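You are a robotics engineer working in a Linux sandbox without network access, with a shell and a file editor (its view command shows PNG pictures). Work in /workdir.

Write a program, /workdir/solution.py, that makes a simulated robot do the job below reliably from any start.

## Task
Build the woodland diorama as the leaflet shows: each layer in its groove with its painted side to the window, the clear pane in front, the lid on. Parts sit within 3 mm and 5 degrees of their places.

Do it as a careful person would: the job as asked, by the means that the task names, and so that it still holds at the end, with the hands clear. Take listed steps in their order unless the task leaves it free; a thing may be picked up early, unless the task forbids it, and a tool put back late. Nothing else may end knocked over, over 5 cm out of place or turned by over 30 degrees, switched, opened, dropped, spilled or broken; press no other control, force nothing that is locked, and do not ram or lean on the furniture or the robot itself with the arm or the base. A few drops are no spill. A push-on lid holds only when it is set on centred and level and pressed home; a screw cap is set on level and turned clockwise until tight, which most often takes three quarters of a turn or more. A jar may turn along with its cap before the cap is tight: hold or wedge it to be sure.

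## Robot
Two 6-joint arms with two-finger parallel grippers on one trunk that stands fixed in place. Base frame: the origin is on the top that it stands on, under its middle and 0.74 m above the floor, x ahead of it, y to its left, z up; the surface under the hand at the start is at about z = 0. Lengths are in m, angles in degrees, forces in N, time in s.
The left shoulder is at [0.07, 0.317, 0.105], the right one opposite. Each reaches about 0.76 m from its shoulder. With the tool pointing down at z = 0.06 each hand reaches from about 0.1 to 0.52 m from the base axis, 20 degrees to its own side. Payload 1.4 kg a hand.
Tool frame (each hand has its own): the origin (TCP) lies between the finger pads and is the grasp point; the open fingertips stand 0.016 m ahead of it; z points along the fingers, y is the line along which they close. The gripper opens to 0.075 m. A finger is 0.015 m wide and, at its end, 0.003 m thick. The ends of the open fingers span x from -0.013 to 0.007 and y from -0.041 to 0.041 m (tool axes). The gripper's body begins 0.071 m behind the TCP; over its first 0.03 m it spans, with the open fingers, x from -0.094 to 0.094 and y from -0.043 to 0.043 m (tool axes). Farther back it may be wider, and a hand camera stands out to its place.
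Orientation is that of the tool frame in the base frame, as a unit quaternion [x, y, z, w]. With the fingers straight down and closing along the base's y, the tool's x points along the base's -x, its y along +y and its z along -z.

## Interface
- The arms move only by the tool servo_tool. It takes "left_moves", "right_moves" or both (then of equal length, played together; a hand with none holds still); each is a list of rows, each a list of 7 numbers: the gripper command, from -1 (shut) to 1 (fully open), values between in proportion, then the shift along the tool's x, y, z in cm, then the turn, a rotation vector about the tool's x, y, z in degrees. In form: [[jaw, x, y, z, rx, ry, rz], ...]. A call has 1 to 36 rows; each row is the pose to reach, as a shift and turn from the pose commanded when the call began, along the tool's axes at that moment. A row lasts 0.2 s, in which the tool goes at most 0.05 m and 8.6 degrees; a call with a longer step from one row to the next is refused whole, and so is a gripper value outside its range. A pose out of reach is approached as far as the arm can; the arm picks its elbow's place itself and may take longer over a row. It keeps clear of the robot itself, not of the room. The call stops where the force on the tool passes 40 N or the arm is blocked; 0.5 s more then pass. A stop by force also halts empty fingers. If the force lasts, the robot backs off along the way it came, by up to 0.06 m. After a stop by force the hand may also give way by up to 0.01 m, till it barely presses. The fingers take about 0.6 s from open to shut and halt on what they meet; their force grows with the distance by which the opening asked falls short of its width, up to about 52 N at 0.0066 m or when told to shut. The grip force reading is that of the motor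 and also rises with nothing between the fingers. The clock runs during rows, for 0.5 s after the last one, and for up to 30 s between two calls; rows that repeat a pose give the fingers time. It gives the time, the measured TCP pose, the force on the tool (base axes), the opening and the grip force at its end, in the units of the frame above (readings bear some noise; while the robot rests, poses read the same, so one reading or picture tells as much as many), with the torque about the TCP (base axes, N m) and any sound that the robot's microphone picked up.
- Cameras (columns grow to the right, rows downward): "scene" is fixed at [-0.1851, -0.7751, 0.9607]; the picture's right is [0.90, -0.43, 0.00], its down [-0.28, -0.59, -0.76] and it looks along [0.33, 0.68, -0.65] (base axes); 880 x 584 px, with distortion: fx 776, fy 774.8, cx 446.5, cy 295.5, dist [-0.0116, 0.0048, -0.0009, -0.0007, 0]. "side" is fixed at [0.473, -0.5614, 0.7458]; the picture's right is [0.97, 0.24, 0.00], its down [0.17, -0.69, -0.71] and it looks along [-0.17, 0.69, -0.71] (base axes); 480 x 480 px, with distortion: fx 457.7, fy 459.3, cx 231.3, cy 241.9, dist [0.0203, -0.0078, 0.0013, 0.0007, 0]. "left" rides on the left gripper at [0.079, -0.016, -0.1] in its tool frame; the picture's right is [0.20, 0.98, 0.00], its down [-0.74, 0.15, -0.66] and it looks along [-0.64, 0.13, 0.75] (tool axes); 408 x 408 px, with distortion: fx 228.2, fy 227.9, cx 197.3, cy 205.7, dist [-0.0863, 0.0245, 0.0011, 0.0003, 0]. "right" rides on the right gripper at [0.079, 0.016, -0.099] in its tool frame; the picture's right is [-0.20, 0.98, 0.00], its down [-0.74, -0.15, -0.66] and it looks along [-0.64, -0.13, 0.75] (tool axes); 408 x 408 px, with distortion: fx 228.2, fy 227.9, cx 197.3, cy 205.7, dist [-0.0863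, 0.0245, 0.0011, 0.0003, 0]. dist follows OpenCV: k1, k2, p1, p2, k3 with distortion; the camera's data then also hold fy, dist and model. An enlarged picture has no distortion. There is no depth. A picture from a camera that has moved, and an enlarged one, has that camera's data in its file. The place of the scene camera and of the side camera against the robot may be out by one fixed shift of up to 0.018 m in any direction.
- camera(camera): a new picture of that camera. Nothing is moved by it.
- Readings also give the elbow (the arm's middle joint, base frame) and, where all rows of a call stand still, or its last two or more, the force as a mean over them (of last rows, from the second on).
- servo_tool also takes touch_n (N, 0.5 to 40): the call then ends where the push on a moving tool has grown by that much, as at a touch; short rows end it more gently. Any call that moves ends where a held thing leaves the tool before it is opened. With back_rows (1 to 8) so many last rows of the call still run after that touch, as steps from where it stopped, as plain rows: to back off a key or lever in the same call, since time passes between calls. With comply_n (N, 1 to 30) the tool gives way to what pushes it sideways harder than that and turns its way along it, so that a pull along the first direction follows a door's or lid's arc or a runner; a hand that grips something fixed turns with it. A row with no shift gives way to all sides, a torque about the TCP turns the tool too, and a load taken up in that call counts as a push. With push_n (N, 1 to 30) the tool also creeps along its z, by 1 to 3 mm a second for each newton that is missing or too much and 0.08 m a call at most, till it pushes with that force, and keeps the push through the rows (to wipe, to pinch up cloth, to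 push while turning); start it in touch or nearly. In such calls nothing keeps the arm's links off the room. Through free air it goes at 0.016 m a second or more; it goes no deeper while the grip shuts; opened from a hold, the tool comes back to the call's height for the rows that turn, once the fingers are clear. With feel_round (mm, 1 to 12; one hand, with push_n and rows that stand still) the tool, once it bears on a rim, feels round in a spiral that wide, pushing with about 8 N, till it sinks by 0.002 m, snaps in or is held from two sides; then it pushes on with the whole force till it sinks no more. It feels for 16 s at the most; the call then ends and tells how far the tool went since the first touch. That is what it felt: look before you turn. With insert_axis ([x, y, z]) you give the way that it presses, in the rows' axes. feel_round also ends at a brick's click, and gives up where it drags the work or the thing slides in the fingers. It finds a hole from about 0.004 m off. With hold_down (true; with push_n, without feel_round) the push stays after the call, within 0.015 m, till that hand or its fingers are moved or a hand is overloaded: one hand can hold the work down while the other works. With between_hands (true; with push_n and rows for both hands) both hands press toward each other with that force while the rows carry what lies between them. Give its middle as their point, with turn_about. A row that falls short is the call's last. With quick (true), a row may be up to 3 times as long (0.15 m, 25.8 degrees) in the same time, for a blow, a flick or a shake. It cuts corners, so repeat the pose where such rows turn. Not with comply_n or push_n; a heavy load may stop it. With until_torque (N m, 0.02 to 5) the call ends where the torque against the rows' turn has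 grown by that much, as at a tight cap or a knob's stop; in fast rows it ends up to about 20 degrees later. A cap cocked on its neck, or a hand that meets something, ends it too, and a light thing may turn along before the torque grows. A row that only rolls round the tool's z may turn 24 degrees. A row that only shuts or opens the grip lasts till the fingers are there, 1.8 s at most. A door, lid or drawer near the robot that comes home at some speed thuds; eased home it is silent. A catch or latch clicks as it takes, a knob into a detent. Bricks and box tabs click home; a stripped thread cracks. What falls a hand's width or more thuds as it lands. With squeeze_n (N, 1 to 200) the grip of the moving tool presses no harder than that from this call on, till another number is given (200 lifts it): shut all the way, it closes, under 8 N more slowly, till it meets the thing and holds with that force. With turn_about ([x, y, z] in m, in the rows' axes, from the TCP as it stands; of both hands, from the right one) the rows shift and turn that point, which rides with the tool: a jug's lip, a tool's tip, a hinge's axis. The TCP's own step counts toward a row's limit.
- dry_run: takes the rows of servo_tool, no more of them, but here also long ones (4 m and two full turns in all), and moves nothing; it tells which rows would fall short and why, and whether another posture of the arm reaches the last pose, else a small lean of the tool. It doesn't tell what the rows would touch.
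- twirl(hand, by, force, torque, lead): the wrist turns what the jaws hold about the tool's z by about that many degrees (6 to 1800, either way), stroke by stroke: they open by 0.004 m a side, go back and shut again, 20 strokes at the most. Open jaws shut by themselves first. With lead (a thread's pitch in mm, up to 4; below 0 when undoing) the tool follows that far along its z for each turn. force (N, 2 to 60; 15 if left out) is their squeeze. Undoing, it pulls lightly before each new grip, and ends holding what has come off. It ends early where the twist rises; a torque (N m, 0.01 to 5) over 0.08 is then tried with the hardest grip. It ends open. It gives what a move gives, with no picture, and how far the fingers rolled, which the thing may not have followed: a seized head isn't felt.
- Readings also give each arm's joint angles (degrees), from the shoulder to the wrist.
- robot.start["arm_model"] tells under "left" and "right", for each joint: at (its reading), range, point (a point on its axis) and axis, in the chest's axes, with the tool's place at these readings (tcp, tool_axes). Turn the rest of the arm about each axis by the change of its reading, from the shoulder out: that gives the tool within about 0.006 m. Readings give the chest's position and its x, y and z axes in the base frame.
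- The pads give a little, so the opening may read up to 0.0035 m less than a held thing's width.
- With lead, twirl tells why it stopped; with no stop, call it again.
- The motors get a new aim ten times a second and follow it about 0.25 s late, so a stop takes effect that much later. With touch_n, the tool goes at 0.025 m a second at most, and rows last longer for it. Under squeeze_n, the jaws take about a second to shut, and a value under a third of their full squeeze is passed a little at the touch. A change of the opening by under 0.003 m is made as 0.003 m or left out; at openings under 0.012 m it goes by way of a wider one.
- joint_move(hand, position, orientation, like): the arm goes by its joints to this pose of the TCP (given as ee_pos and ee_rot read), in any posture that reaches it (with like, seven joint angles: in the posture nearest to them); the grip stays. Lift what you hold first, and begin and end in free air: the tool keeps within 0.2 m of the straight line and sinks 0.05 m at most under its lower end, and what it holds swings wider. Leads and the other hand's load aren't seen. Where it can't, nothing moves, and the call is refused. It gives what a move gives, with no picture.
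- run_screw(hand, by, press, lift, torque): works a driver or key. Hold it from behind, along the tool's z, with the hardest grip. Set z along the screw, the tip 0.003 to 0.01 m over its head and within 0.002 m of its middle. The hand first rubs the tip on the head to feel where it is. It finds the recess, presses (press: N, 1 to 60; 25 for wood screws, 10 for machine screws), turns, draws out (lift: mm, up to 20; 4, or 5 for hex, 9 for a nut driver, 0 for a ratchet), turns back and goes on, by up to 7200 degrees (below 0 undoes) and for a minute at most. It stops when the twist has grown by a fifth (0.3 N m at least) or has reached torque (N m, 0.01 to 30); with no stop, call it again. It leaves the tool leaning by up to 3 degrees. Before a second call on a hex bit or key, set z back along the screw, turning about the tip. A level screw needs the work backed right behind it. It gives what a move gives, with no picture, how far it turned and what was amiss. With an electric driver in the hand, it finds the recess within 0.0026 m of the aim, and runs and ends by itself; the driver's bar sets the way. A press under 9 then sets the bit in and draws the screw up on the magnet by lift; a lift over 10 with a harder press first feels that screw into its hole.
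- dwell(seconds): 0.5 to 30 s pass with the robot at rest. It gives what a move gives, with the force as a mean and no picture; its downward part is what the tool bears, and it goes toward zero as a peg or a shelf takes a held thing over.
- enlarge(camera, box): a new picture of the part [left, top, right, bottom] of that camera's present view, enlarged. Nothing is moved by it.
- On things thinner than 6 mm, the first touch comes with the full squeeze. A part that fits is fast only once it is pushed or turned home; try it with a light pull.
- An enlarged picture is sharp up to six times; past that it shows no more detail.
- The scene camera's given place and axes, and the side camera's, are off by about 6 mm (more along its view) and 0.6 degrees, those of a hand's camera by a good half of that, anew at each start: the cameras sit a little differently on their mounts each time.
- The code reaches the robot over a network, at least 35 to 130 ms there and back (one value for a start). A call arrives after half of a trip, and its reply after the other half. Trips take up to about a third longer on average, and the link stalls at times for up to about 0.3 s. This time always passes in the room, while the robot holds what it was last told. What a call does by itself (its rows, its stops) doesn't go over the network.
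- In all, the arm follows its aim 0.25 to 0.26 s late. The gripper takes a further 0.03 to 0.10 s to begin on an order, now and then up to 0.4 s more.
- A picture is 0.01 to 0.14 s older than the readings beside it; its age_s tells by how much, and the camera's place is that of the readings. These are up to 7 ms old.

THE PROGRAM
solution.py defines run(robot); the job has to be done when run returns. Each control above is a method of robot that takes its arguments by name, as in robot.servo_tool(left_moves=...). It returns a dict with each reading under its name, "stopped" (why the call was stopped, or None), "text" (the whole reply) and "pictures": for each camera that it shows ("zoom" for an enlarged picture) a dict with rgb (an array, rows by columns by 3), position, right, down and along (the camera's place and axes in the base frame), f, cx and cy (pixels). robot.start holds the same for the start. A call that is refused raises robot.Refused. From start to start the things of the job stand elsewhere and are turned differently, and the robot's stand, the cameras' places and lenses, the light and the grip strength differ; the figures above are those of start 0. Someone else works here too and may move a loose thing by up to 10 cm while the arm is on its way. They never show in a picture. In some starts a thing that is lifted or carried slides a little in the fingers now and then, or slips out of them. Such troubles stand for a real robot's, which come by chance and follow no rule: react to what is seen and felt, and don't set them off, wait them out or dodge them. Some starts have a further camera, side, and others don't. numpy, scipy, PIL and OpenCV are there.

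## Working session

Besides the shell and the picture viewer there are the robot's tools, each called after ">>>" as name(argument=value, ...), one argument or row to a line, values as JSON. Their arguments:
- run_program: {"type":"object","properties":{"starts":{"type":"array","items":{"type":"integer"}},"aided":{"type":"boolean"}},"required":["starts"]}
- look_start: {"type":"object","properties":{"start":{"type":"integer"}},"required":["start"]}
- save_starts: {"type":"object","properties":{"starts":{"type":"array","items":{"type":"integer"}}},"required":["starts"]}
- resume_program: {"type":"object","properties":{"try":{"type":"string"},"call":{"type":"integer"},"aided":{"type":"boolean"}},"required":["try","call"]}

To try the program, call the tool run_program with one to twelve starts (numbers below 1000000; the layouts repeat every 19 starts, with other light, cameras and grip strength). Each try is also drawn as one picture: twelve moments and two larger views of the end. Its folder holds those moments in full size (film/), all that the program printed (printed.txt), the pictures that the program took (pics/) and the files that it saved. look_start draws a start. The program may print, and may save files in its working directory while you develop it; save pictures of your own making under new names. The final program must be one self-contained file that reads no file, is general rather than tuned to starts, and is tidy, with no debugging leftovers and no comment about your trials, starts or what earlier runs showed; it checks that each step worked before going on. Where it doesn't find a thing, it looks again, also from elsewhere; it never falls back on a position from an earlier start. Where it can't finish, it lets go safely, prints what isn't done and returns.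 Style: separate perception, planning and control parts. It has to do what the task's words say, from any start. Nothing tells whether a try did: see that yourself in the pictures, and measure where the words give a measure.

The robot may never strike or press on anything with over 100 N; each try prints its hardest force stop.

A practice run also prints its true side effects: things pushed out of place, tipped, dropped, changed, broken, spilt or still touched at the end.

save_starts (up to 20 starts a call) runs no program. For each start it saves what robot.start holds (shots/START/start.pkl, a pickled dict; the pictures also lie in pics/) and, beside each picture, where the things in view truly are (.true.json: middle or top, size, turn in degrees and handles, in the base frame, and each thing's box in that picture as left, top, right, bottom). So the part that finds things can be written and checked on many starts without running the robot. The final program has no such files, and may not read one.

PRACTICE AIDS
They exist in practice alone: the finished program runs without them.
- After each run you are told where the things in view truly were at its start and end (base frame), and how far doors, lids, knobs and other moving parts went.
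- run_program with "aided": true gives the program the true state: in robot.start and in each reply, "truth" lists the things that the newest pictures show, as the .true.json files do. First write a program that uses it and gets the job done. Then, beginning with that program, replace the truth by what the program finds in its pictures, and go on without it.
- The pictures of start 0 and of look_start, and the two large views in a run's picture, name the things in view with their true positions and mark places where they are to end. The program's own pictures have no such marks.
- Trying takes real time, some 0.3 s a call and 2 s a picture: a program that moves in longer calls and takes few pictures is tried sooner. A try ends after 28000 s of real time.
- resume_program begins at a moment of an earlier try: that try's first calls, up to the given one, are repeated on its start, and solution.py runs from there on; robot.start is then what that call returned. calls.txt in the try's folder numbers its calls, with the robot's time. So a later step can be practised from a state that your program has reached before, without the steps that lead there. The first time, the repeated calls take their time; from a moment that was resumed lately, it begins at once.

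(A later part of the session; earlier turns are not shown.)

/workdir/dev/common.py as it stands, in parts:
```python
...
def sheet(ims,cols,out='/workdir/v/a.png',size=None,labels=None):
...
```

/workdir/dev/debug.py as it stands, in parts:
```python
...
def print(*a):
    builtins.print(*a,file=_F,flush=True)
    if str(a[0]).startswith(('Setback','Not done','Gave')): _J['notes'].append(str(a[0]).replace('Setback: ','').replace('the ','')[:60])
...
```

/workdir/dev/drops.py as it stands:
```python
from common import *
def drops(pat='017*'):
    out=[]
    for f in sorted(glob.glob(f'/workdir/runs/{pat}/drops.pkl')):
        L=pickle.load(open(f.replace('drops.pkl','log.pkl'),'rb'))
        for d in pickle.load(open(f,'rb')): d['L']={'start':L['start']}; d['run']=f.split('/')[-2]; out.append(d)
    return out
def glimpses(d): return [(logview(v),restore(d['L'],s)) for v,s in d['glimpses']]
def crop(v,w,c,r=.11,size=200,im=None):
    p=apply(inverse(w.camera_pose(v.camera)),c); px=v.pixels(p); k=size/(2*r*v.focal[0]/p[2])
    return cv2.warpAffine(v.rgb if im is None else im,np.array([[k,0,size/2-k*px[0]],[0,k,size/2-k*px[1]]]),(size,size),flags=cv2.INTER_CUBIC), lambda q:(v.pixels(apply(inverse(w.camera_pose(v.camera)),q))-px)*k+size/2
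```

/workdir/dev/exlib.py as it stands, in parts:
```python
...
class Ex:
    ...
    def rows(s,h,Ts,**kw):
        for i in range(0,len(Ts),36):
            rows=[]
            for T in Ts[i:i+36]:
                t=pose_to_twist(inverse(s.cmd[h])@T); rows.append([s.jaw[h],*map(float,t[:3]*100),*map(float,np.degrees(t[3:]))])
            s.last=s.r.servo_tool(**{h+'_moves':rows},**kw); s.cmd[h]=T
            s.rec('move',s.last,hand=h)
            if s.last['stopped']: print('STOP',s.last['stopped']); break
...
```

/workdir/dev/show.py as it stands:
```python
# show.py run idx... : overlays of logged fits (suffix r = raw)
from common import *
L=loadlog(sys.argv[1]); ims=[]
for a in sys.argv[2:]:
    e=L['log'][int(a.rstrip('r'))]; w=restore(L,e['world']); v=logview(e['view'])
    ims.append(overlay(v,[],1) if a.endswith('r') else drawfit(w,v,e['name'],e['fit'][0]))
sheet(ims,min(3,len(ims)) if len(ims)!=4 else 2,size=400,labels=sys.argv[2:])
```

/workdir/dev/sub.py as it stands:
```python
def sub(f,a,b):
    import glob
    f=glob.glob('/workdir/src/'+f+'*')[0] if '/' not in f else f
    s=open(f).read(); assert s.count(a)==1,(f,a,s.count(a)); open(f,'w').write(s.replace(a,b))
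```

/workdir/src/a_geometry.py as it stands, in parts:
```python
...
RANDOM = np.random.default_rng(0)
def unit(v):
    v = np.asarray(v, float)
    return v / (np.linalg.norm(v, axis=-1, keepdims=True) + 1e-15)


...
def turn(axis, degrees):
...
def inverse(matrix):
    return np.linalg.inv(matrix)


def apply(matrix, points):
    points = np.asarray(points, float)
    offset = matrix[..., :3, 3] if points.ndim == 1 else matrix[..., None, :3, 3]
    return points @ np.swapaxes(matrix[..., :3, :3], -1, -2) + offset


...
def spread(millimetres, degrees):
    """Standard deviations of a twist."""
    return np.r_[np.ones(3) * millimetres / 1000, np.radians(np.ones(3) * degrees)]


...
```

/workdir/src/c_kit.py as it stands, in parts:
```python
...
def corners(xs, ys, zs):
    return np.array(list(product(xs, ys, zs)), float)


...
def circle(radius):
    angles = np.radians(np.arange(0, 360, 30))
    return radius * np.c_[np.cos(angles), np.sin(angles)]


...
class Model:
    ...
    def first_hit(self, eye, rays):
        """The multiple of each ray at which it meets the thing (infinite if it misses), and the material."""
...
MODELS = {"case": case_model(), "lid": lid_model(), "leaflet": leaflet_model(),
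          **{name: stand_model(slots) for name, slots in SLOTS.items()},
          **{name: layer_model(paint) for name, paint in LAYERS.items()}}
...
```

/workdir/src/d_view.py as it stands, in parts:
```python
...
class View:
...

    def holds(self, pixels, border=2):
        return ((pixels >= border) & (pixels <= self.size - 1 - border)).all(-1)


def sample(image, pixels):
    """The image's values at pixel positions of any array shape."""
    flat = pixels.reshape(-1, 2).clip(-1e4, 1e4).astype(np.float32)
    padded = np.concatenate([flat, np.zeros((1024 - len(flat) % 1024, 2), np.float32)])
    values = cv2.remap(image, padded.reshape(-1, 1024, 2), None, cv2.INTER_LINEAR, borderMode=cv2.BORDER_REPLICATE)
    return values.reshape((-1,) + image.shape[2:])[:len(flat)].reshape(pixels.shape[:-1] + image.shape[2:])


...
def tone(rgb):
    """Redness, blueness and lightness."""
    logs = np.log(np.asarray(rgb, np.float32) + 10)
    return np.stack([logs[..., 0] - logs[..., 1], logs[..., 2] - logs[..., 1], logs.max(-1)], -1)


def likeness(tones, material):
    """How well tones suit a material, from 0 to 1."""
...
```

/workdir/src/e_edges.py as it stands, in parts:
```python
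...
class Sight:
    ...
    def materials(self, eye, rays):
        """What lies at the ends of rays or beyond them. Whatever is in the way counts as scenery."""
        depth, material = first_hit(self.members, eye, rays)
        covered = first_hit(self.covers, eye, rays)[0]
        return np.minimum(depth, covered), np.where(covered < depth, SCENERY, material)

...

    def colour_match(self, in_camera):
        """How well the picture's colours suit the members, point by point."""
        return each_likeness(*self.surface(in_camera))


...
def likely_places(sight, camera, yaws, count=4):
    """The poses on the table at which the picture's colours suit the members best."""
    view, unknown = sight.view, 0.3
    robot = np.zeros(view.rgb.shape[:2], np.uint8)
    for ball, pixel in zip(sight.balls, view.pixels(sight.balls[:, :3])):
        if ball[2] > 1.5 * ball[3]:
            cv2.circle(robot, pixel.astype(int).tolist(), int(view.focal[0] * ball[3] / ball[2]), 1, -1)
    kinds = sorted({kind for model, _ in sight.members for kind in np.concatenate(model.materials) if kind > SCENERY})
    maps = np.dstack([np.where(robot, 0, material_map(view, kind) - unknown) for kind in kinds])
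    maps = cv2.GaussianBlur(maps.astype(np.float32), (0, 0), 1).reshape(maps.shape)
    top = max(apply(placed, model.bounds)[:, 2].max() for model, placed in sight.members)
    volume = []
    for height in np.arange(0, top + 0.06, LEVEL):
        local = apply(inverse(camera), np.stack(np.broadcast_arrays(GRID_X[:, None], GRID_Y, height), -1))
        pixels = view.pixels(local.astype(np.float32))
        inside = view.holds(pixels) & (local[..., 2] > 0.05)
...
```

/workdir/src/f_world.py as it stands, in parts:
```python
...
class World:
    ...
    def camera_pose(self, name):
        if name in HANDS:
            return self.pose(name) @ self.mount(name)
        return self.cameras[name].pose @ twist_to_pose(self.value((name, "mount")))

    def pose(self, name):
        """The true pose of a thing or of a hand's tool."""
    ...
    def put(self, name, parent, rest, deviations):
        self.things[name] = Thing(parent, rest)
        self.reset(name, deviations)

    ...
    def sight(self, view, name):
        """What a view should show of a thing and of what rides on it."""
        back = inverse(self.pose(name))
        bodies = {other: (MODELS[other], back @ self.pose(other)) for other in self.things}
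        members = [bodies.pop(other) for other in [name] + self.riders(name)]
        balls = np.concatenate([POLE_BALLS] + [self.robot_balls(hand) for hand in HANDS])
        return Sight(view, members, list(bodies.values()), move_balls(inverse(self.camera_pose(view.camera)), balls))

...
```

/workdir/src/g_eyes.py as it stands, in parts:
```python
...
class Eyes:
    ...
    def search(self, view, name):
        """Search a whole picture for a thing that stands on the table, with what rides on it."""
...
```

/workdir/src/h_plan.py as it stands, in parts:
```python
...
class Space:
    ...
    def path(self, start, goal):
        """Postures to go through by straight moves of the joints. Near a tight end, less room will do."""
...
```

View /workdir/v/a.png

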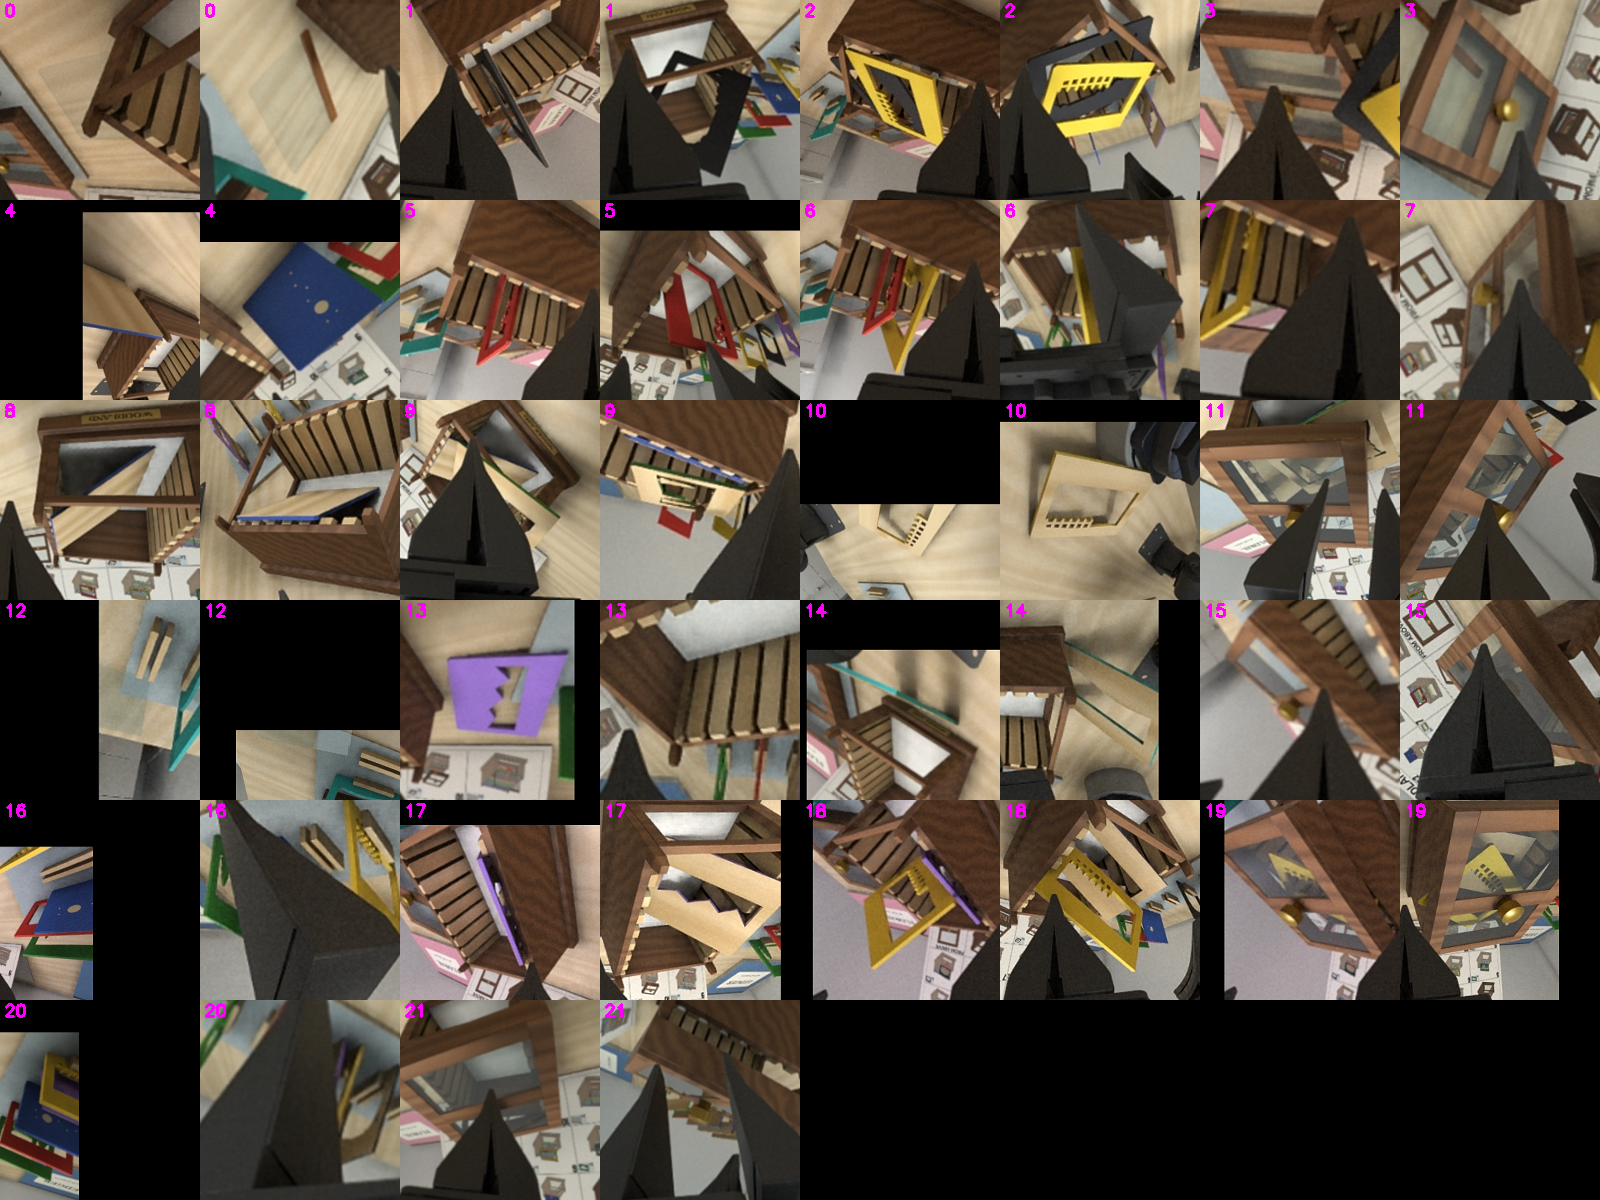

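```bash
cd /workdir && python3 - <<'E'
import sys; sys.path.insert(0,'dev')
from sub import sub
sub('e_','''    def colour_match(self, in_camera):''','''    def robot_mask(self):
        view = self.view
        mask = np.zeros(view.rgb.shape[:2], np.uint8)
        for ball, pixel in zip(self.balls, view.pixels(self.balls[:, :3])):
            if ball[2] > 1.5 * ball[3]:
                cv2.circle(mask, pixel.astype(int).tolist(), int(view.focal[0] * ball[3] / ball[2]) + 2, 1, -1)
        return mask > 0

    def colour_match(self, in_camera):''')
sub('e_','''    view, unknown = sight.view, 0.3
    robot = np.zeros(view.rgb.shape[:2], np.uint8)
    for ball, pixel in zip(sight.balls, view.pixels(sight.balls[:, :3])):
        if ball[2] > 1.5 * ball[3]:
            cv2.circle(robot, pixel.astype(int).tolist(), int(view.focal[0] * ball[3] / ball[2]), 1, -1)
''','''    view, robot, unknown = sight.view, sight.robot_mask(), 0.3
''')
sub('d_','''    def holds(self, pixels''','''    def rays(self, every):
        """Rays of unit depth through a grid of pixels, by rows."""
        grid = np.dstack(np.meshgrid(*(np.arange(0, size, every, float) for size in self.size)))
        flat = cv2.undistortPoints(((grid - self.centre) / self.focal).reshape(-1, 1, 2), np.eye(3), self.dist)
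        return np.dstack([flat.reshape(grid.shape), np.ones(grid.shape[:2])])

    def holds(self, pixels''')
E
cat > src/e_fallen.py <<'E'


# ======================================================================
# Perception: searching for a part that may lie any way up
# ======================================================================

Skin = namedtuple("Skin", "points normals materials")


@lru_cache(maxsize=None)
def skin_of(model):
    """Points on a model's surface, about as many on each of its six sides."""
    found = []
    while len(found) < 240:
        eye = model.middle + 3 * unit(RANDOM.normal(size=3)) * np.ptp(model.bounds, axis=0)
        ray = RANDOM.uniform(model.bounds[0], model.bounds[-1]) - eye
        (depth,), (material,) = model.first_hit(eye, ray[None])
        if material > SCENERY:
            point = np.r_[eye + depth * ray, 1]
            planes = min(model.planes, key=lambda planes: abs((planes @ point).max()))
            found.append((point[:3], planes[(planes @ point).argmax(), :3], material))
    return Skin(*map(np.array, zip(*found)))


class Clues:
    """Where a picture shows a model's materials that the known things do not account for."""

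    def __init__(self, sight, camera, model):
        view, self.kinds = sight.view, np.unique(skin_of(model).materials)
        self.view, self.camera, rays = view, camera, view.rays(2)
        hits = first_hit(sight.covers, camera[:3, 3], rays.reshape(-1, 3) @ camera[:3, :3].T)
        depth, known = (cv2.resize(values.reshape(rays.shape[:2]).clip(0, 99).astype(np.float32), tuple(view.size),
                                   interpolation=cv2.INTER_NEAREST) for values in hits)
        self.depth = np.where(sight.robot_mask(), 0, depth)
        tones, explained = tone(view.smooth), 0.8 * np.isin(known, (PAPER, SCENERY))
        known[known == BACKGROUND] = PLYWOOD
        for kind in set(np.unique(known)) - {SCENERY}:
            explained = np.maximum(explained, likeness(tones, kind) * cv2.dilate(np.uint8(known == kind), np.ones((9, 9))))
        # A thin painted edge is blurred with its lighter surroundings.
        fading = cv2.morphologyEx(view.smooth, cv2.MORPH_BLACKHAT, np.ones((5, 5)))
        restored = tone((view.smooth - 0.7 * fading).clip(0))
        matches = np.dstack([np.maximum(likeness(tones, kind), likeness(restored, kind)) for kind in self.kinds])
        self.sharp = self.maps = np.float32(matches * (1 - explained[..., None]) - 0.5 * (1 - matches))

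    def soften(self, site, radius):
        """Let each clue count within some distance."""
        size = 2 * int(radius * self.view.focal[0] / np.linalg.norm(self.camera[:3, 3] - site)) + 1
        self.maps = cv2.blur(cv2.dilate(self.sharp, np.ones((size, size))), (size, size)).reshape(self.sharp.shape)

    def at(self, points):
        """The evidence for each material at some points; none where they are hidden."""
        local = apply(inverse(self.camera), points.reshape(-1, 3)).astype(np.float32).reshape(points.shape)
        pixels = self.view.pixels(local)
        shown = self.view.holds(pixels) & (local[..., 2] < sample(self.depth, pixels) + 0.003)
        return sample(self.maps, pixels) * shown[..., None]


def support(skin, count, poses, all_clues):
    """How well the clues suit each pose, judged at so many points of the skin."""
    points = apply(poses, skin.points[:count])
    total = -3.0 * (points[..., 2] < -0.004).mean(1)
    for clues in all_clues:
        toward = unit(np.einsum("nji,nj->ni", poses[:, :3, :3], clues.camera[:3, 3] - points.mean(1)))
        evidence = clues.at(points)[:, np.arange(count), np.searchsorted(clues.kinds, skin.materials[:count])]
        total += (evidence * (toward @ skin.normals[:count].T).clip(0, 0.6)).mean(1)
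    return total


def likely_poses(model, all_clues, site, count=5):
    """Throw the model onto the clues at random, and let the best throws creep to where they fit better."""
    skin, steps = skin_of(model), np.arange(-0.3, 0.3, 0.007)
    paint = max(set(skin.materials) - {PLYWOOD}, key=list(skin.materials).count)
    cells = site + corners(steps, steps, np.arange(0.002, 0.2, 0.007))
    for clues in all_clues:
        clues.soften(site, 0.005)
    odds = sum(clues.at(cells)[:, list(clues.kinds).index(paint)].clip(-0.1) for clues in all_clues).clip(1e-3) ** 4
    throws = 30000
    poses = (pose(RANDOM.choice(cells, throws, p=odds / odds.sum()), Rotation.random(throws, RANDOM).as_matrix())
             @ pose(-RANDOM.choice(skin.points[skin.materials == paint], throws)))
    flips = np.array([turn(axis, angle) for axis, angle in (("x", 180), ("y", 180), ("z", 180), ("y", 90), ("y", -90))])
    scores = np.concatenate([support(skin, 60, part, all_clues) for part in np.split(poses, 10)])
    for size, radius, points in (300, 0.005, 60), (100, 0.003, 120), (40, 0.0015, 240), (15, 0, 240):
        poses = poses[distinct(model, poses, scores, size)]
        for clues in all_clues:
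            clues.soften(site, radius)
        for stride in np.geomspace(2 * radius + 0.002, 0.4 * radius + 0.0005, 9):
            twists = RANDOM.normal(size=(24, 6)) * stride * RANDOM.uniform(0.2, 1, (24, 1))
            moves = np.r_[[np.eye(4)], flips, pose(twists[:, :3], Rotation.from_rotvec(25 * twists[:, 3:]).as_matrix())]
            trials = poses[:, None] @ pose(model.middle) @ moves @ pose(-model.middle)
            scores = support(skin, points, trials.reshape(-1, 4, 4), all_clues).reshape(len(poses), -1)
            poses, scores = trials[np.arange(len(poses)), scores.argmax(1)], scores.max(1)
    best = distinct(model, poses, scores, count)
    return poses[best], scores[best]


def distinct(model, poses, scores, count):
    """The indices of the best poses that differ from each other."""
    places, order, kept = apply(poses, model.bounds[[0, 3, 5, 6]]), np.argsort(-scores)[:5000], []
    while len(kept) < count and len(order):
        kept.append(order[0])
        order = order[np.abs(places[order] - places[order[0]]).max((1, 2)) > 0.008]
    return kept
E
cat > dev/t_fall.py <<'E'
from drops import *
import time
D=drops(sys.argv[1]); out={}
for i in map(int,sys.argv[2:]):
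    d=D[i]; n=d['name']; M=MODELS[n]; t0=time.time(); G=glimpses(d); C=[]
    for v,w in G:
        w.put(n,None,np.eye(4),spread(3,3)); C.append(Clues(w.sight(v,n),w.camera_pose(v.camera),M))
    t1=time.time(); P,S=likely_poses(M,C,d['site']); t=d['truth'][0]
    o=f'{i} {n[:6]} {t1-t0:.0f}+{time.time()-t1:.0f}s'
    for p,s in zip(P,S):
        e=np.linalg.norm(apply(p,(0,0,.0275 if n=='lid' else .05))-t['centre']); a=np.degrees(np.arccos(p[2,2]))-t['tilt']
        o+=f' | {s:.2f} {e*1000:.0f}mm {a:.0f}d'
    print(o,flush=True); out[i]=P
    pickle.dump(P,open(f'/tmp/fall{i}.pkl','wb'))
E
cat > dev/v_fall.py <<'E'
from drops import *
D=drops(sys.argv[1]); ims=[];lab=[]
for i in map(int,sys.argv[3:]):
    d=D[i]; n=d['name']; M=MODELS[n]; P=pickle.load(open(f'/tmp/fall{i}.pkl','rb'))[0]
    for v,w in glimpses(d)[:int(sys.argv[2])]:
        im,f=crop(v,w,d['truth'][0]['centre'],.1,200)
        for p in f(apply(P,np.r_[M.points[::2],M.feet])): cv2.circle(im,tuple(p.round().clip(-1e3,1e3).astype(int).tolist()),0,(255,0,255),-1)
        ims.append(im); lab.append(i)
sheet(ims,6,labels=lab)
E
cd dev; export OMP_NUM_THREADS=1 OPENBLAS_NUM_THREADS=1; python3 t_fall.py '017*' 0 1 2 3 4 5 6 7 8 9 10 >/tmp/a.txt 2>&1 & python3 t_fall.py '017*' 11 12 13 14 15 16 17 18 19 20 21 > /tmp/b.txt 2>&1; wait; cat /tmp/a.txt /tmp/b.txt
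```

```text
0 clear  2+10s | 0.42 167mm -80d | 0.41 169mm -85d | 0.41 147mm -50d | 0.41 161mm -77d | 0.36 154mm -6d
1 black  2+10s | 0.47 33mm 16d | 0.47 48mm 76d | 0.46 9mm 2d | 0.46 11mm 7d | 0.46 45mm 76d
2 yellow 2+11s | 1.03 11mm 2d | 0.79 24mm 9d | 0.72 30mm 4d | 0.72 19mm 20d | 0.70 23mm 22d
3 lid 2+11s | 0.21 10mm 4d | 0.21 11mm 3d | 0.20 15mm 1d | 0.18 14mm 172d | 0.17 18mm 169d
4 blue l 2+11s | 0.76 13mm 6d | 0.69 39mm 83d | 0.68 36mm 81d | 0.67 33mm 79d | 0.66 31mm 71d
5 red la 2+10s | 0.61 5mm -3d | 0.57 15mm 6d | 0.56 7mm 3d | 0.50 7mm 7d | 0.46 22mm 13d
6 yellow 2+11s | 0.62 14mm 101d | 0.61 53mm 61d | 0.61 41mm 38d | 0.61 39mm 31d | 0.61 61mm 60d
7 lid 2+11s | 0.18 8mm 1d | 0.17 19mm 60d | 0.17 12mm -3d | 0.14 12mm 4d | 0.14 27mm 60d
8 blue l 2+10s | 0.14 25mm -37d | 0.14 24mm 11d | 0.13 16mm 17d | 0.13 30mm -41d | 0.13 33mm -37d
9 green  2+10s | 0.01 87mm 40d | 0.00 85mm 41d | -0.00 69mm -34d | -0.00 79mm -39d | -0.01 83mm 82d
10 yellow 2+11s | 0.08 144mm 17d | 0.08 235mm 17d | 0.08 134mm 76d | 0.08 210mm 73d | 0.08 232mm 17d
11 lid 2+10s | 0.24 18mm -3d | 0.24 19mm -9d | 0.15 28mm 157d | 0.14 88mm 82d | 0.14 103mm 46d
12 clear  2+9s | 0.87 442mm -66d | 0.86 435mm -70d | 0.86 448mm -68d | 0.82 473mm -79d | 0.82 361mm -30d
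13 purple 2+11s | 0.66 13mm 27d | 0.65 13mm -16d | 0.63 21mm -16d | 0.63 15mm -18d | 0.56 29mm 6d
14 teal l 2+12s | 0.10 5mm 1d | 0.08 95mm -59d | 0.08 90mm -58d | 0.08 81mm -5d | 0.08 97mm -59d
15 lid 2+10s | 0.43 4mm -1d | 0.37 24mm 8d | 0.34 32mm 5d | 0.34 71mm 30d | 0.32 75mm 31d
16 blue l 3+10s | 0.30 261mm 71d | 0.30 253mm 70d | 0.29 226mm 65d | 0.28 235mm 65d | 0.28 221mm 80d
17 purple 2+11s | 0.21 2mm 1d | 0.11 76mm -37d | 0.11 75mm -40d | 0.10 51mm -31d | 0.10 59mm 10d
18 yellow 2+11s | 0.73 3mm 108d | 0.71 4mm 2d | 0.71 77mm 38d | 0.70 6mm 126d | 0.69 79mm 54d
19 lid 2+10s | 0.23 6mm 1d | 0.21 6mm 2d | 0.17 15mm 10d | 0.17 21mm 11d | 0.16 22mm 10d
20 purple 2+10s | 0.15 34mm -0d | 0.13 36mm -1d | 0.13 38mm 163d | 0.11 40mm -1d | 0.11 44mm 2d
21 lid 2+10s | 0.28 91mm 157d | 0.25 89mm 151d | 0.25 70mm 122d | 0.25 46mm 35d | 0.25 73mm 122d
```

```bash
cd /workdir/dev; export OMP_NUM_THREADS=1 OPENBLAS_NUM_THREADS=1; cat > v_clue.py <<'E'
from drops import *
D=drops(sys.argv[1]); ims=[];lab=[]
for a in sys.argv[2:]:
    i,k=map(int,a.split(':')); d=D[i]; n=d['name']; M=MODELS[n]; v,w=glimpses(d)[k]; P=pickle.load(open(f'/tmp/fall{i}.pkl','rb'))[0]
    w.put(n,None,np.eye(4),spread(3,3)); c=Clues(w.sight(v,n),w.camera_pose(v.camera),M)
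    e=(np.dstack([c.sharp[...,-1],c.sharp[...,0],.4*(c.depth==0)]).clip(0)*255).astype(np.uint8); im=v.rgb.copy()
    for p in v.pixels(apply(inverse(c.camera)@P,np.r_[M.points,M.feet])): cv2.circle(im,tuple(p.round().clip(-1e3,1e3).astype(int).tolist()),1,(255,0,255),-1)
    ims+=[cv2.resize(x,(260,240),interpolation=cv2.INTER_AREA) for x in (im,e)]; lab+=[a,'']
sheet(ims,6,labels=lab)
E
python3 v_clue.py '017*' 0:0 0:3 0:4 12:0 12:1 12:2 1:0 1:3 13:2 9:0 9:3 10:3 8:0 8:3 21:0
```

```text
(no output)
```

View /workdir/v/a.png

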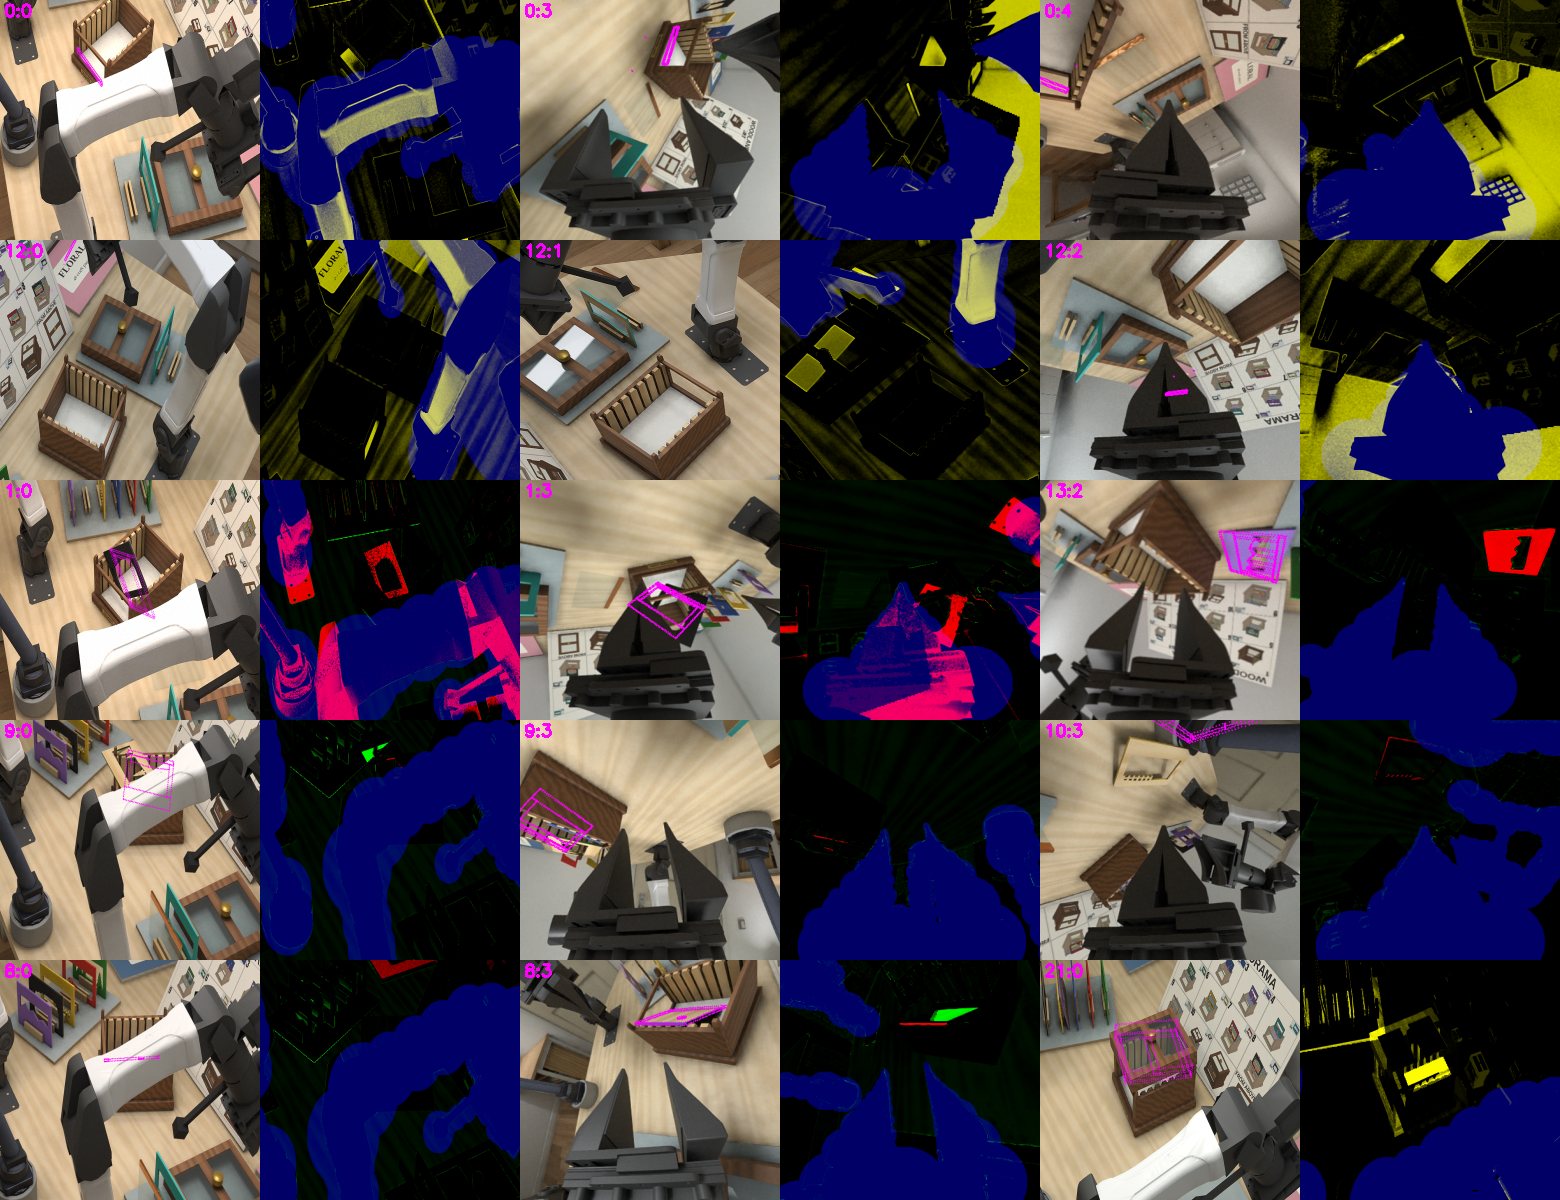

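```bash
cd /workdir/dev; export OMP_NUM_THREADS=1 OPENBLAS_NUM_THREADS=1; awk '/^seat \[.clear/,/^pick \[.lid/' ../runs/014_start108/debug.txt | grep -v "rows3 " | cut -c1-140 | head -48;  awk '/^pick \[.purple/,/^pick \[.teal/' ../runs/014_start106/debug.txt | grep -v "call[0-9]" | cut -c1-140 | head -64
```

```text
seat ['clear pane'] t=514.4 real=655 call=303
      call304 right rows17 lag [ 0.   1.2 -2.1 -0.1 -0.4  0.3] strain 6.5 F [-2.0, -4.0, -2.5] w 0.0032 
    fit#226 left case 0.71 n613 c0.73/1900 [ 1.2 -0.5 -0.8 -0.1  0.1  0. ]
    fit#227 left clear pane 0.71 n130 c0.73/272 [ 1.7 -0.4 -3.7  0.   0.1 -0.1]
    fit#228 right case 0.70 n466 c0.67/1409 [-1.   1.4  1.  -0.1  0.2  0. ]
    fit#229 right clear pane 0.68 n69 c0.53/150 [-0.4  0.1  1.1 -0.1 -0.2 -0.1]
  off seat [  7.1  -3.7 109.    7.8  -1.1   0.5] in hand [-0.6  0.1 -0.7 -0.1  0.4  0. ]
      call307 right rows18 lag [ 0.   0.8 -1.2  0.9  0.3  0.4] strain 2.1 F [-0.9, -1.4, -0.9] w 0.0032 
    fit#230 left case 0.72 n589 c0.68/1896 [-0.1 -0.1  0.1  0.   0.   0. ]
    fit#231 left clear pane 0.72 n176 c0.87/248 [-0.3  0.5  0.6  0.  -0.1  0. ]
    fit#232 right case 0.72 n511 c0.66/1556 [ 0.3 -0.5 -0.7 -0.1 -0.1  0.1]
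    fit#233 right clear pane 0.73 n71 c0.52/166 [-0.2  0.   0.3  0.   0.   0. ]
  off seat [ 0.8  3.3 88.7  0.6 -0.1  0. ] in hand [-0.7  0.  -0.5 -0.2  0.1  0. ]
  settled 3.7 in 4
      call314 right rows8 lag [-0.2  0.5  0.   0.1  0.8  0.4] strain 4.7 F [-0.4, 0.7, 7.6] w 0.0032 
    fit#234 left case 0.72 n567 c0.71/1906 [-0.1  0.   0.   0.   0.   0. ]
    fit#235 left clear pane 0.74 n121 c0.86/250 [ 7.9  0.5  0.3  0.  -4.6  0. ]
    fit#236 right case 0.73 n507 c0.63/1553 [ 0.6  0.4 -0.4  0.  -0.1 -0.1]
    fit#237 right clear pane 0.67 n70 c0.48/161 [-0.2  0.   0.3  0.  -0.1  0.1]
  off seat [ 5.2  0.6 78.3  2.2 -3.6 -0.1] in hand [ 7.2  0.  -0.3 -0.1 -4.6  0.1]
      call317 right rows7 lag [ 0.1  1.3 -2.7  1.8 -0.4 -0.6] strain 1.2 F [-1.1, -3.0, -2.5] w 0.0032 
Setback: the clear pane caught on the rim.
take_stock ['clear pane'] t=534.1 real=679 call=317
locate ['case'] t=534.1 real=679 call=317
    fit#238 left case 0.72 n535 c0.74/1931 [-0.1 -0.1  0.1  0.   0.   0. ]
seat ['clear pane'] t=534.1 real=679 call=318
      call319 right rows8 lag [ 0.1  1.2 -2.2  0.2  0.4  0.6] strain 6.9 F [-0.2, 0.3, 0.9] w 0.0032 
    fit#239 left case 0.71 n621 c0.71/1886 [ 0.1 -0.1  0.   0.   0.   0. ]
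    fit#240 left clear pane 0.73 n177 c0.89/262 [ 0.4  0.7 -0.6  0.  -0.1  0. ]
    fit#241 right case 0.73 n493 c0.61/1296 [-1.4 -0.2  0.4 -0.1  0.1  0. ]
    fit#242 right clear pane 0.68 n68 c0.50/159 [0.  0.  0.1 0.  0.  0.1]
  off seat [  8.1   2.9 109.9   0.6  -1.2   0.1] in hand [ 6.6 -0.1 -0.4 -0.2 -4.6  0.2]
      call322 right rows12 lag [ 0.1  0.  -0.5 -0.8  0.1  0.2] strain 7.0 F [1.6, 3.1, 0.6] w 0.0032 
    fit#243 left case 0.72 n579 c0.70/1904 [ 0.  -0.1  0.   0.   0.   0. ]
    fit#244 left clear pane 0.71 n163 c0.86/255 [-0.1  0.1 -1.5 -0.1 -0.2  0. ]
    fit#245 right case 0.69 n492 c0.65/1585 [-0.6 -0.2  1.1  0.   0.1  0. ]
    fit#246 right clear pane 0.69 n66 c0.57/169 [0.1 0.  0.2 0.  0.  0.1]
  off seat [ 4.8  1.1 83.   0.1 -1.1  0. ] in hand [ 6.2 -0.1 -0.7 -0.2 -4.7  0.2]
  settled 1.0 in 2
      call327 right rows8 lag [ 0.1  0.3  0.2 -0.2  0.1  0.2] strain 3.9 F [1.1, 1.6, 7.5] w 0.0032 
    fit#247 left case 0.72 n567 c0.70/1894 [0. 0. 0. 0. 0. 0.]
    fit#248 left clear pane 0.70 n126 c0.88/237 [ 5.8  0.1  1.7  0.  -3.4  0. ]
    fit#249 right case 0.71 n436 c0.64/1508 [ 1.1  0.2 -1.   0.  -0.2  0. ]
    fit#250 right clear pane 0.70 n67 c0.52/160 [ 0.1  0.  -0.2  0.  -0.2  0. ]
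  off seat [ 4.2  1.7 78.8  0.2 -2.6  0. ] in hand [12.9 -0.1  0.2 -0.3 -8.4  0.2]
      call330 right rows7 lag [ 0.1  0.5 -0.8  0.5  0.   0.1] strain 1.3 F [-1.7, -3.9, -2.4] w 0.0032 
Setback: the clear pane caught on the rim.
take_stock ['clear pane'] t=548.2 real=697 call=330
pick ['purple layer'] t=75.3 real=130 call=42
    fit#71 right rack 0.78 n357 c0.82/689 [-7.4 -7.4 -0.1 -0.2  0.2  0.2]
    fit#72 right purple layer 0.81 n86 c0.95/174 [-0.9 -0.6  0.1 -0.3  0.  -0.3]
    fit#73 right rack 0.74 n282 c0.68/616 [ 0.2 -0.2 -0.2  0.  -0.1  0. ]
    fit#74 right purple layer 0.82 n95 c0.88/211 [ 0.8 -0.1 -0.1 -0.1  0.1  0. ]
  settled 0.9 in 0
  grip right pinch [-47.7  -0.   87.4] z [-0.5, 0.0, -0.87] w 0.0032 59.4
seat ['purple layer'] t=96.9 real=150 call=51
    fit#75 left case 0.74 n330 c0.76/473 [ 3.1 -0.2  3.9 -0.1 -0.5  0.1]
    fit#76 left purple layer 0.57 n40 c0.83/43 [ -8.9  -2.2 -17.8  -0.4   3.9   1.3]
    fit#77 right case 0.75 n298 c0.74/77 [-2.7 -7.  -0.4 -0.6  0.1  0.2]
    fit#78 right purple layer 0.80 n103 c0.95/179 [ 2.2  1.1 -0.5 -0.1 -0.5 -0.1]
  off seat [ 0.   5.1 93.6 15.5  2.7  0.5] in hand [  0.1  -0.1 -17.    0.    2.8   0.2]
    fit#79 left case 0.73 n319 c0.81/434 [ 0.   0.1  0.3 -0.1  0.   0. ]
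    fit#80 left purple layer 0.42 n59 c0.76/61 [ 3.  -0.1  1.1 -0.1 -1.6  0. ]
    fit#81 right case 0.76 n330 c0.72/59 [-0.5 -0.6 -0.2 -0.1  0.1 -0.1]
    fit#82 right purple layer 0.79 n102 c0.95/185 [ 0.6 -0.2  0.9 -0.1  0.  -0.1]
    fit#83 scene case 0.79 n457 c0.89/499 [ 0.4  1.  -0.4  0.   0.   0. ]
    fit#84 scene purple layer 0.72 n92 c0.95/79 [-0.6  0.1  0.3  0.1 -0.4 -0.2]
  off seat [ 0.3  1.3 89.6  8.4 -0.5  0. ] in hand [  0.7  -0.2 -16.5  -0.1   2.4   0.1]
  settled 0.9 in 1
    fit#85 left case 0.73 n318 c0.74/417 [-0.2  0.3  0.2 -0.1  0.   0. ]
    fit#86 left purple layer 0.40 n53 c0.88/100 [-10.9   0.   -5.1  -0.1   2.3   0. ]
    fit#87 right case 0.62 n318 c0.51/88 [ 1.1 -5.2 -1.7 -0.7 -0.3 -0.1]
    fit#88 right purple layer 0.33 n104 c0.70/194 [ 5.   0.   3.4  0.  -3.5  0. ]
    fit#89 scene case 0.77 n457 c0.80/387 [-0.1  0.2 -0.2 -0.1  0.   0. ]
    fit#90 scene purple layer 0.32 n66 c0.28/75 [-1.7 -0.1 -3.3 -0.1  2.1  0. ]
Setback: the purple layer is not where it was expected.
take_stock ['purple layer'] t=116.3 real=175 call=65
locate ['case'] t=116.3 real=175 call=65
    fit#91 right case 0.73 n293 c0.60/94 [-2.6  4.3  1.6  0.5  0.2  0.4]
seat ['purple layer'] t=116.3 real=177 call=66
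    fit#92 left case 0.74 n335 c0.78/464 [ 1.2 -1.8  0.   0.   0.  -0.3]
    fit#93 left purple layer 0.71 n42 c0.95/39 [ 5.4 -0.9 -3.  -0.4 -9.7 -0.4]
    fit#94 right case 0.76 n287 c0.57/82 [-1.3  0.8  0.3  0.1  0.1  0. ]
    fit#95 right purple layer 0.32 n117 c0.89/213 [ 0.6  0.8 -0.3  0.2  0.1 -0.1]
    fit#96 scene case 0.78 n461 c0.90/552 [ 0.6 -0.2 -0.2  0.   0.   0. ]
    fit#97 scene purple layer 0.27 n295 c0.46/278 [ 0.6  0.5 -0.7 -0.1  0.1  0. ]
  off seat [  4.3  -1.1 111.1  14.9  -9.6  -1.4] in hand [  3.7  -0.4 -19.4  -0.3  -7.    0. ]
    fit#98 left case 0.73 n314 c0.79/426 [0.  0.3 0.3 0.  0.  0. ]
    fit#99 left purple layer 0.72 n59 c0.77/93 [-8.2 -2.7  0.5 -0.8  5.2 -0.4]
    fit#100 right case 0.71 n231 c0.80/42 [-1.  -1.8  0.  -0.3  0.1 -0.2]
    fit#101 right purple layer 0.30 n117 c0.85/200 [ 1.1  1.2  0.7 -0.2 -0.3  0.1]
    fit#102 scene case 0.79 n475 c0.86/465 [ 0.  -0.2 -0.2  0.   0.   0. ]
    fit#103 scene purple layer 0.27 n36 c0.23/14 [ 0.3  0.3 -0.1  0.1 -0.1  0.1]
    fit#104 side case 0.78 n416 c0.76/274 [-0.3 -0.7 -0.1  0.  -0.1  0. ]
    fit#105 side purple layer 0.54 n49 c0.98/58 [-0.7 -0.7  0.2 -0.1 -0.7  0.1]
  off seat [-6.6 -2.2 87.   7.1  4.4 -0.2] in hand [ -4.2  -1.3 -19.8  -0.6  -2.5  -0.2]
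  settled 1.8 in 4
    fit#106 left case 0.74 n307 c0.76/394 [-0.1  0.2  0.   0.   0.   0. ]
    fit#107 left purple layer 0.56 n59 c0.86/87 [ 4.7 -2.   1.9 -0.5 -2.5 -0.7]
    fit#108 right case 0.68 n265 c0.81/47 [-0.4 -3.3 -0.6 -0.5  0.  -0.1]
    fit#109 right purple layer 0.34 n115 c0.78/192 [ 0.2  0.4 -0.9  0.5  0.   0. ]
    fit#110 scene case 0.80 n450 c0.88/363 [ 0.   0.1 -0.2  0.   0.   0. ]
    fit#111 scene purple layer 0.25 n39 c0.22/29 [ 0.4  0.7 -0.2  0.1 -0.1  0.2]
    fit#112 side case 0.75 n359 c0.67/300 [-0.1 -0.4  0.   0.   0.   0. ]
    fit#113 side purple layer 0.43 n51 c0.96/68 [-1.7 -0.3  0.4  0.  -0.1  0. ]
  off seat [ 0.6  3.6 76.8  4.6 -1.1 -0.5] in hand [  2.3  -2.  -19.5  -0.8  -5.   -0.5]
Setback: the purple layer caught on the rim.
take_stock ['purple layer'] t=136.2 real=208 call=85
locate ['case'] t=136.2 real=208 call=85
    fit#114 right case 0.77 n244 c0.63/53 [-0.2 -1.6  0.1 -0.1  0.  -0.3]
seat ['purple layer'] t=136.2 real=209 call=86
    fit#115 left case 0.74 n335 c0.81/478 [-0.2  1.4  0.   0.   0.   0.3]
```

```bash
cd /workdir/dev; export OMP_NUM_THREADS=1 OPENBLAS_NUM_THREADS=1; python3 - <<'E'
import glob,re,numpy as np
for f in sorted(glob.glob('../runs/01[34]*/debug.txt')):
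    o=[];prev=np.zeros(6);n=''
    for l in open(f):
        if l.startswith('pick'): n=l.split("'")[1][:5]
        if l.startswith('  grip'): prev=np.zeros(6)
        if 'Setback' in l and 'left the tool' in l: o.append(n+' OUT')
        m=re.search(r'in hand \[(.*)\]',l)
        if m:
            v=np.array(m.group(1).split(),float); d=v-prev; prev=v
            h=45 if n=='lid' else 88
            p=d[:3]+np.cross(np.radians(d[3:]),[0,0,h])
            if np.linalg.norm(p)>4.5 or np.abs(d[3:]).max()>4: o.append(f'{n} {np.linalg.norm(p):.0f}mm {np.abs(d[3:]).max():.0f}d')
    print(f[8:-10],o)
E
python3 show.py 014_start108 244 248 248r 250 246r 235
```

```text
013_start100 []
013_start101 ['purpl 6mm 7d']
013_start102 []
013_start103 ['purpl OUT']
013_start104 []
013_start105 ['purpl 19mm 0d']
013_start95 ['green 9mm 3d', 'black 5mm 7d', 'lid OUT']
013_start96 []
014_start106 ['purpl 18mm 3d', 'purpl 12mm 9d', 'purpl 1mm 4d', 'purpl 5mm 6d', 'purpl 5mm 4d', 'black OUT']
014_start107 ['teal  OUT']
014_start108 ['clear 1mm 5d', 'clear 2mm 5d']
014_start109 ['blue  7mm 0d', 'green 7mm 3d']
014_start110 []
014_start111 []
014_start112 ['clear 5mm 6d', 'lid OUT']
014_start113 []
014_start116 []
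014_start117 ['clear 1mm 6d', 'lid 8mm 7d']
014_start121 ['black OUT', 'clear OUT']
014_start123 []
```

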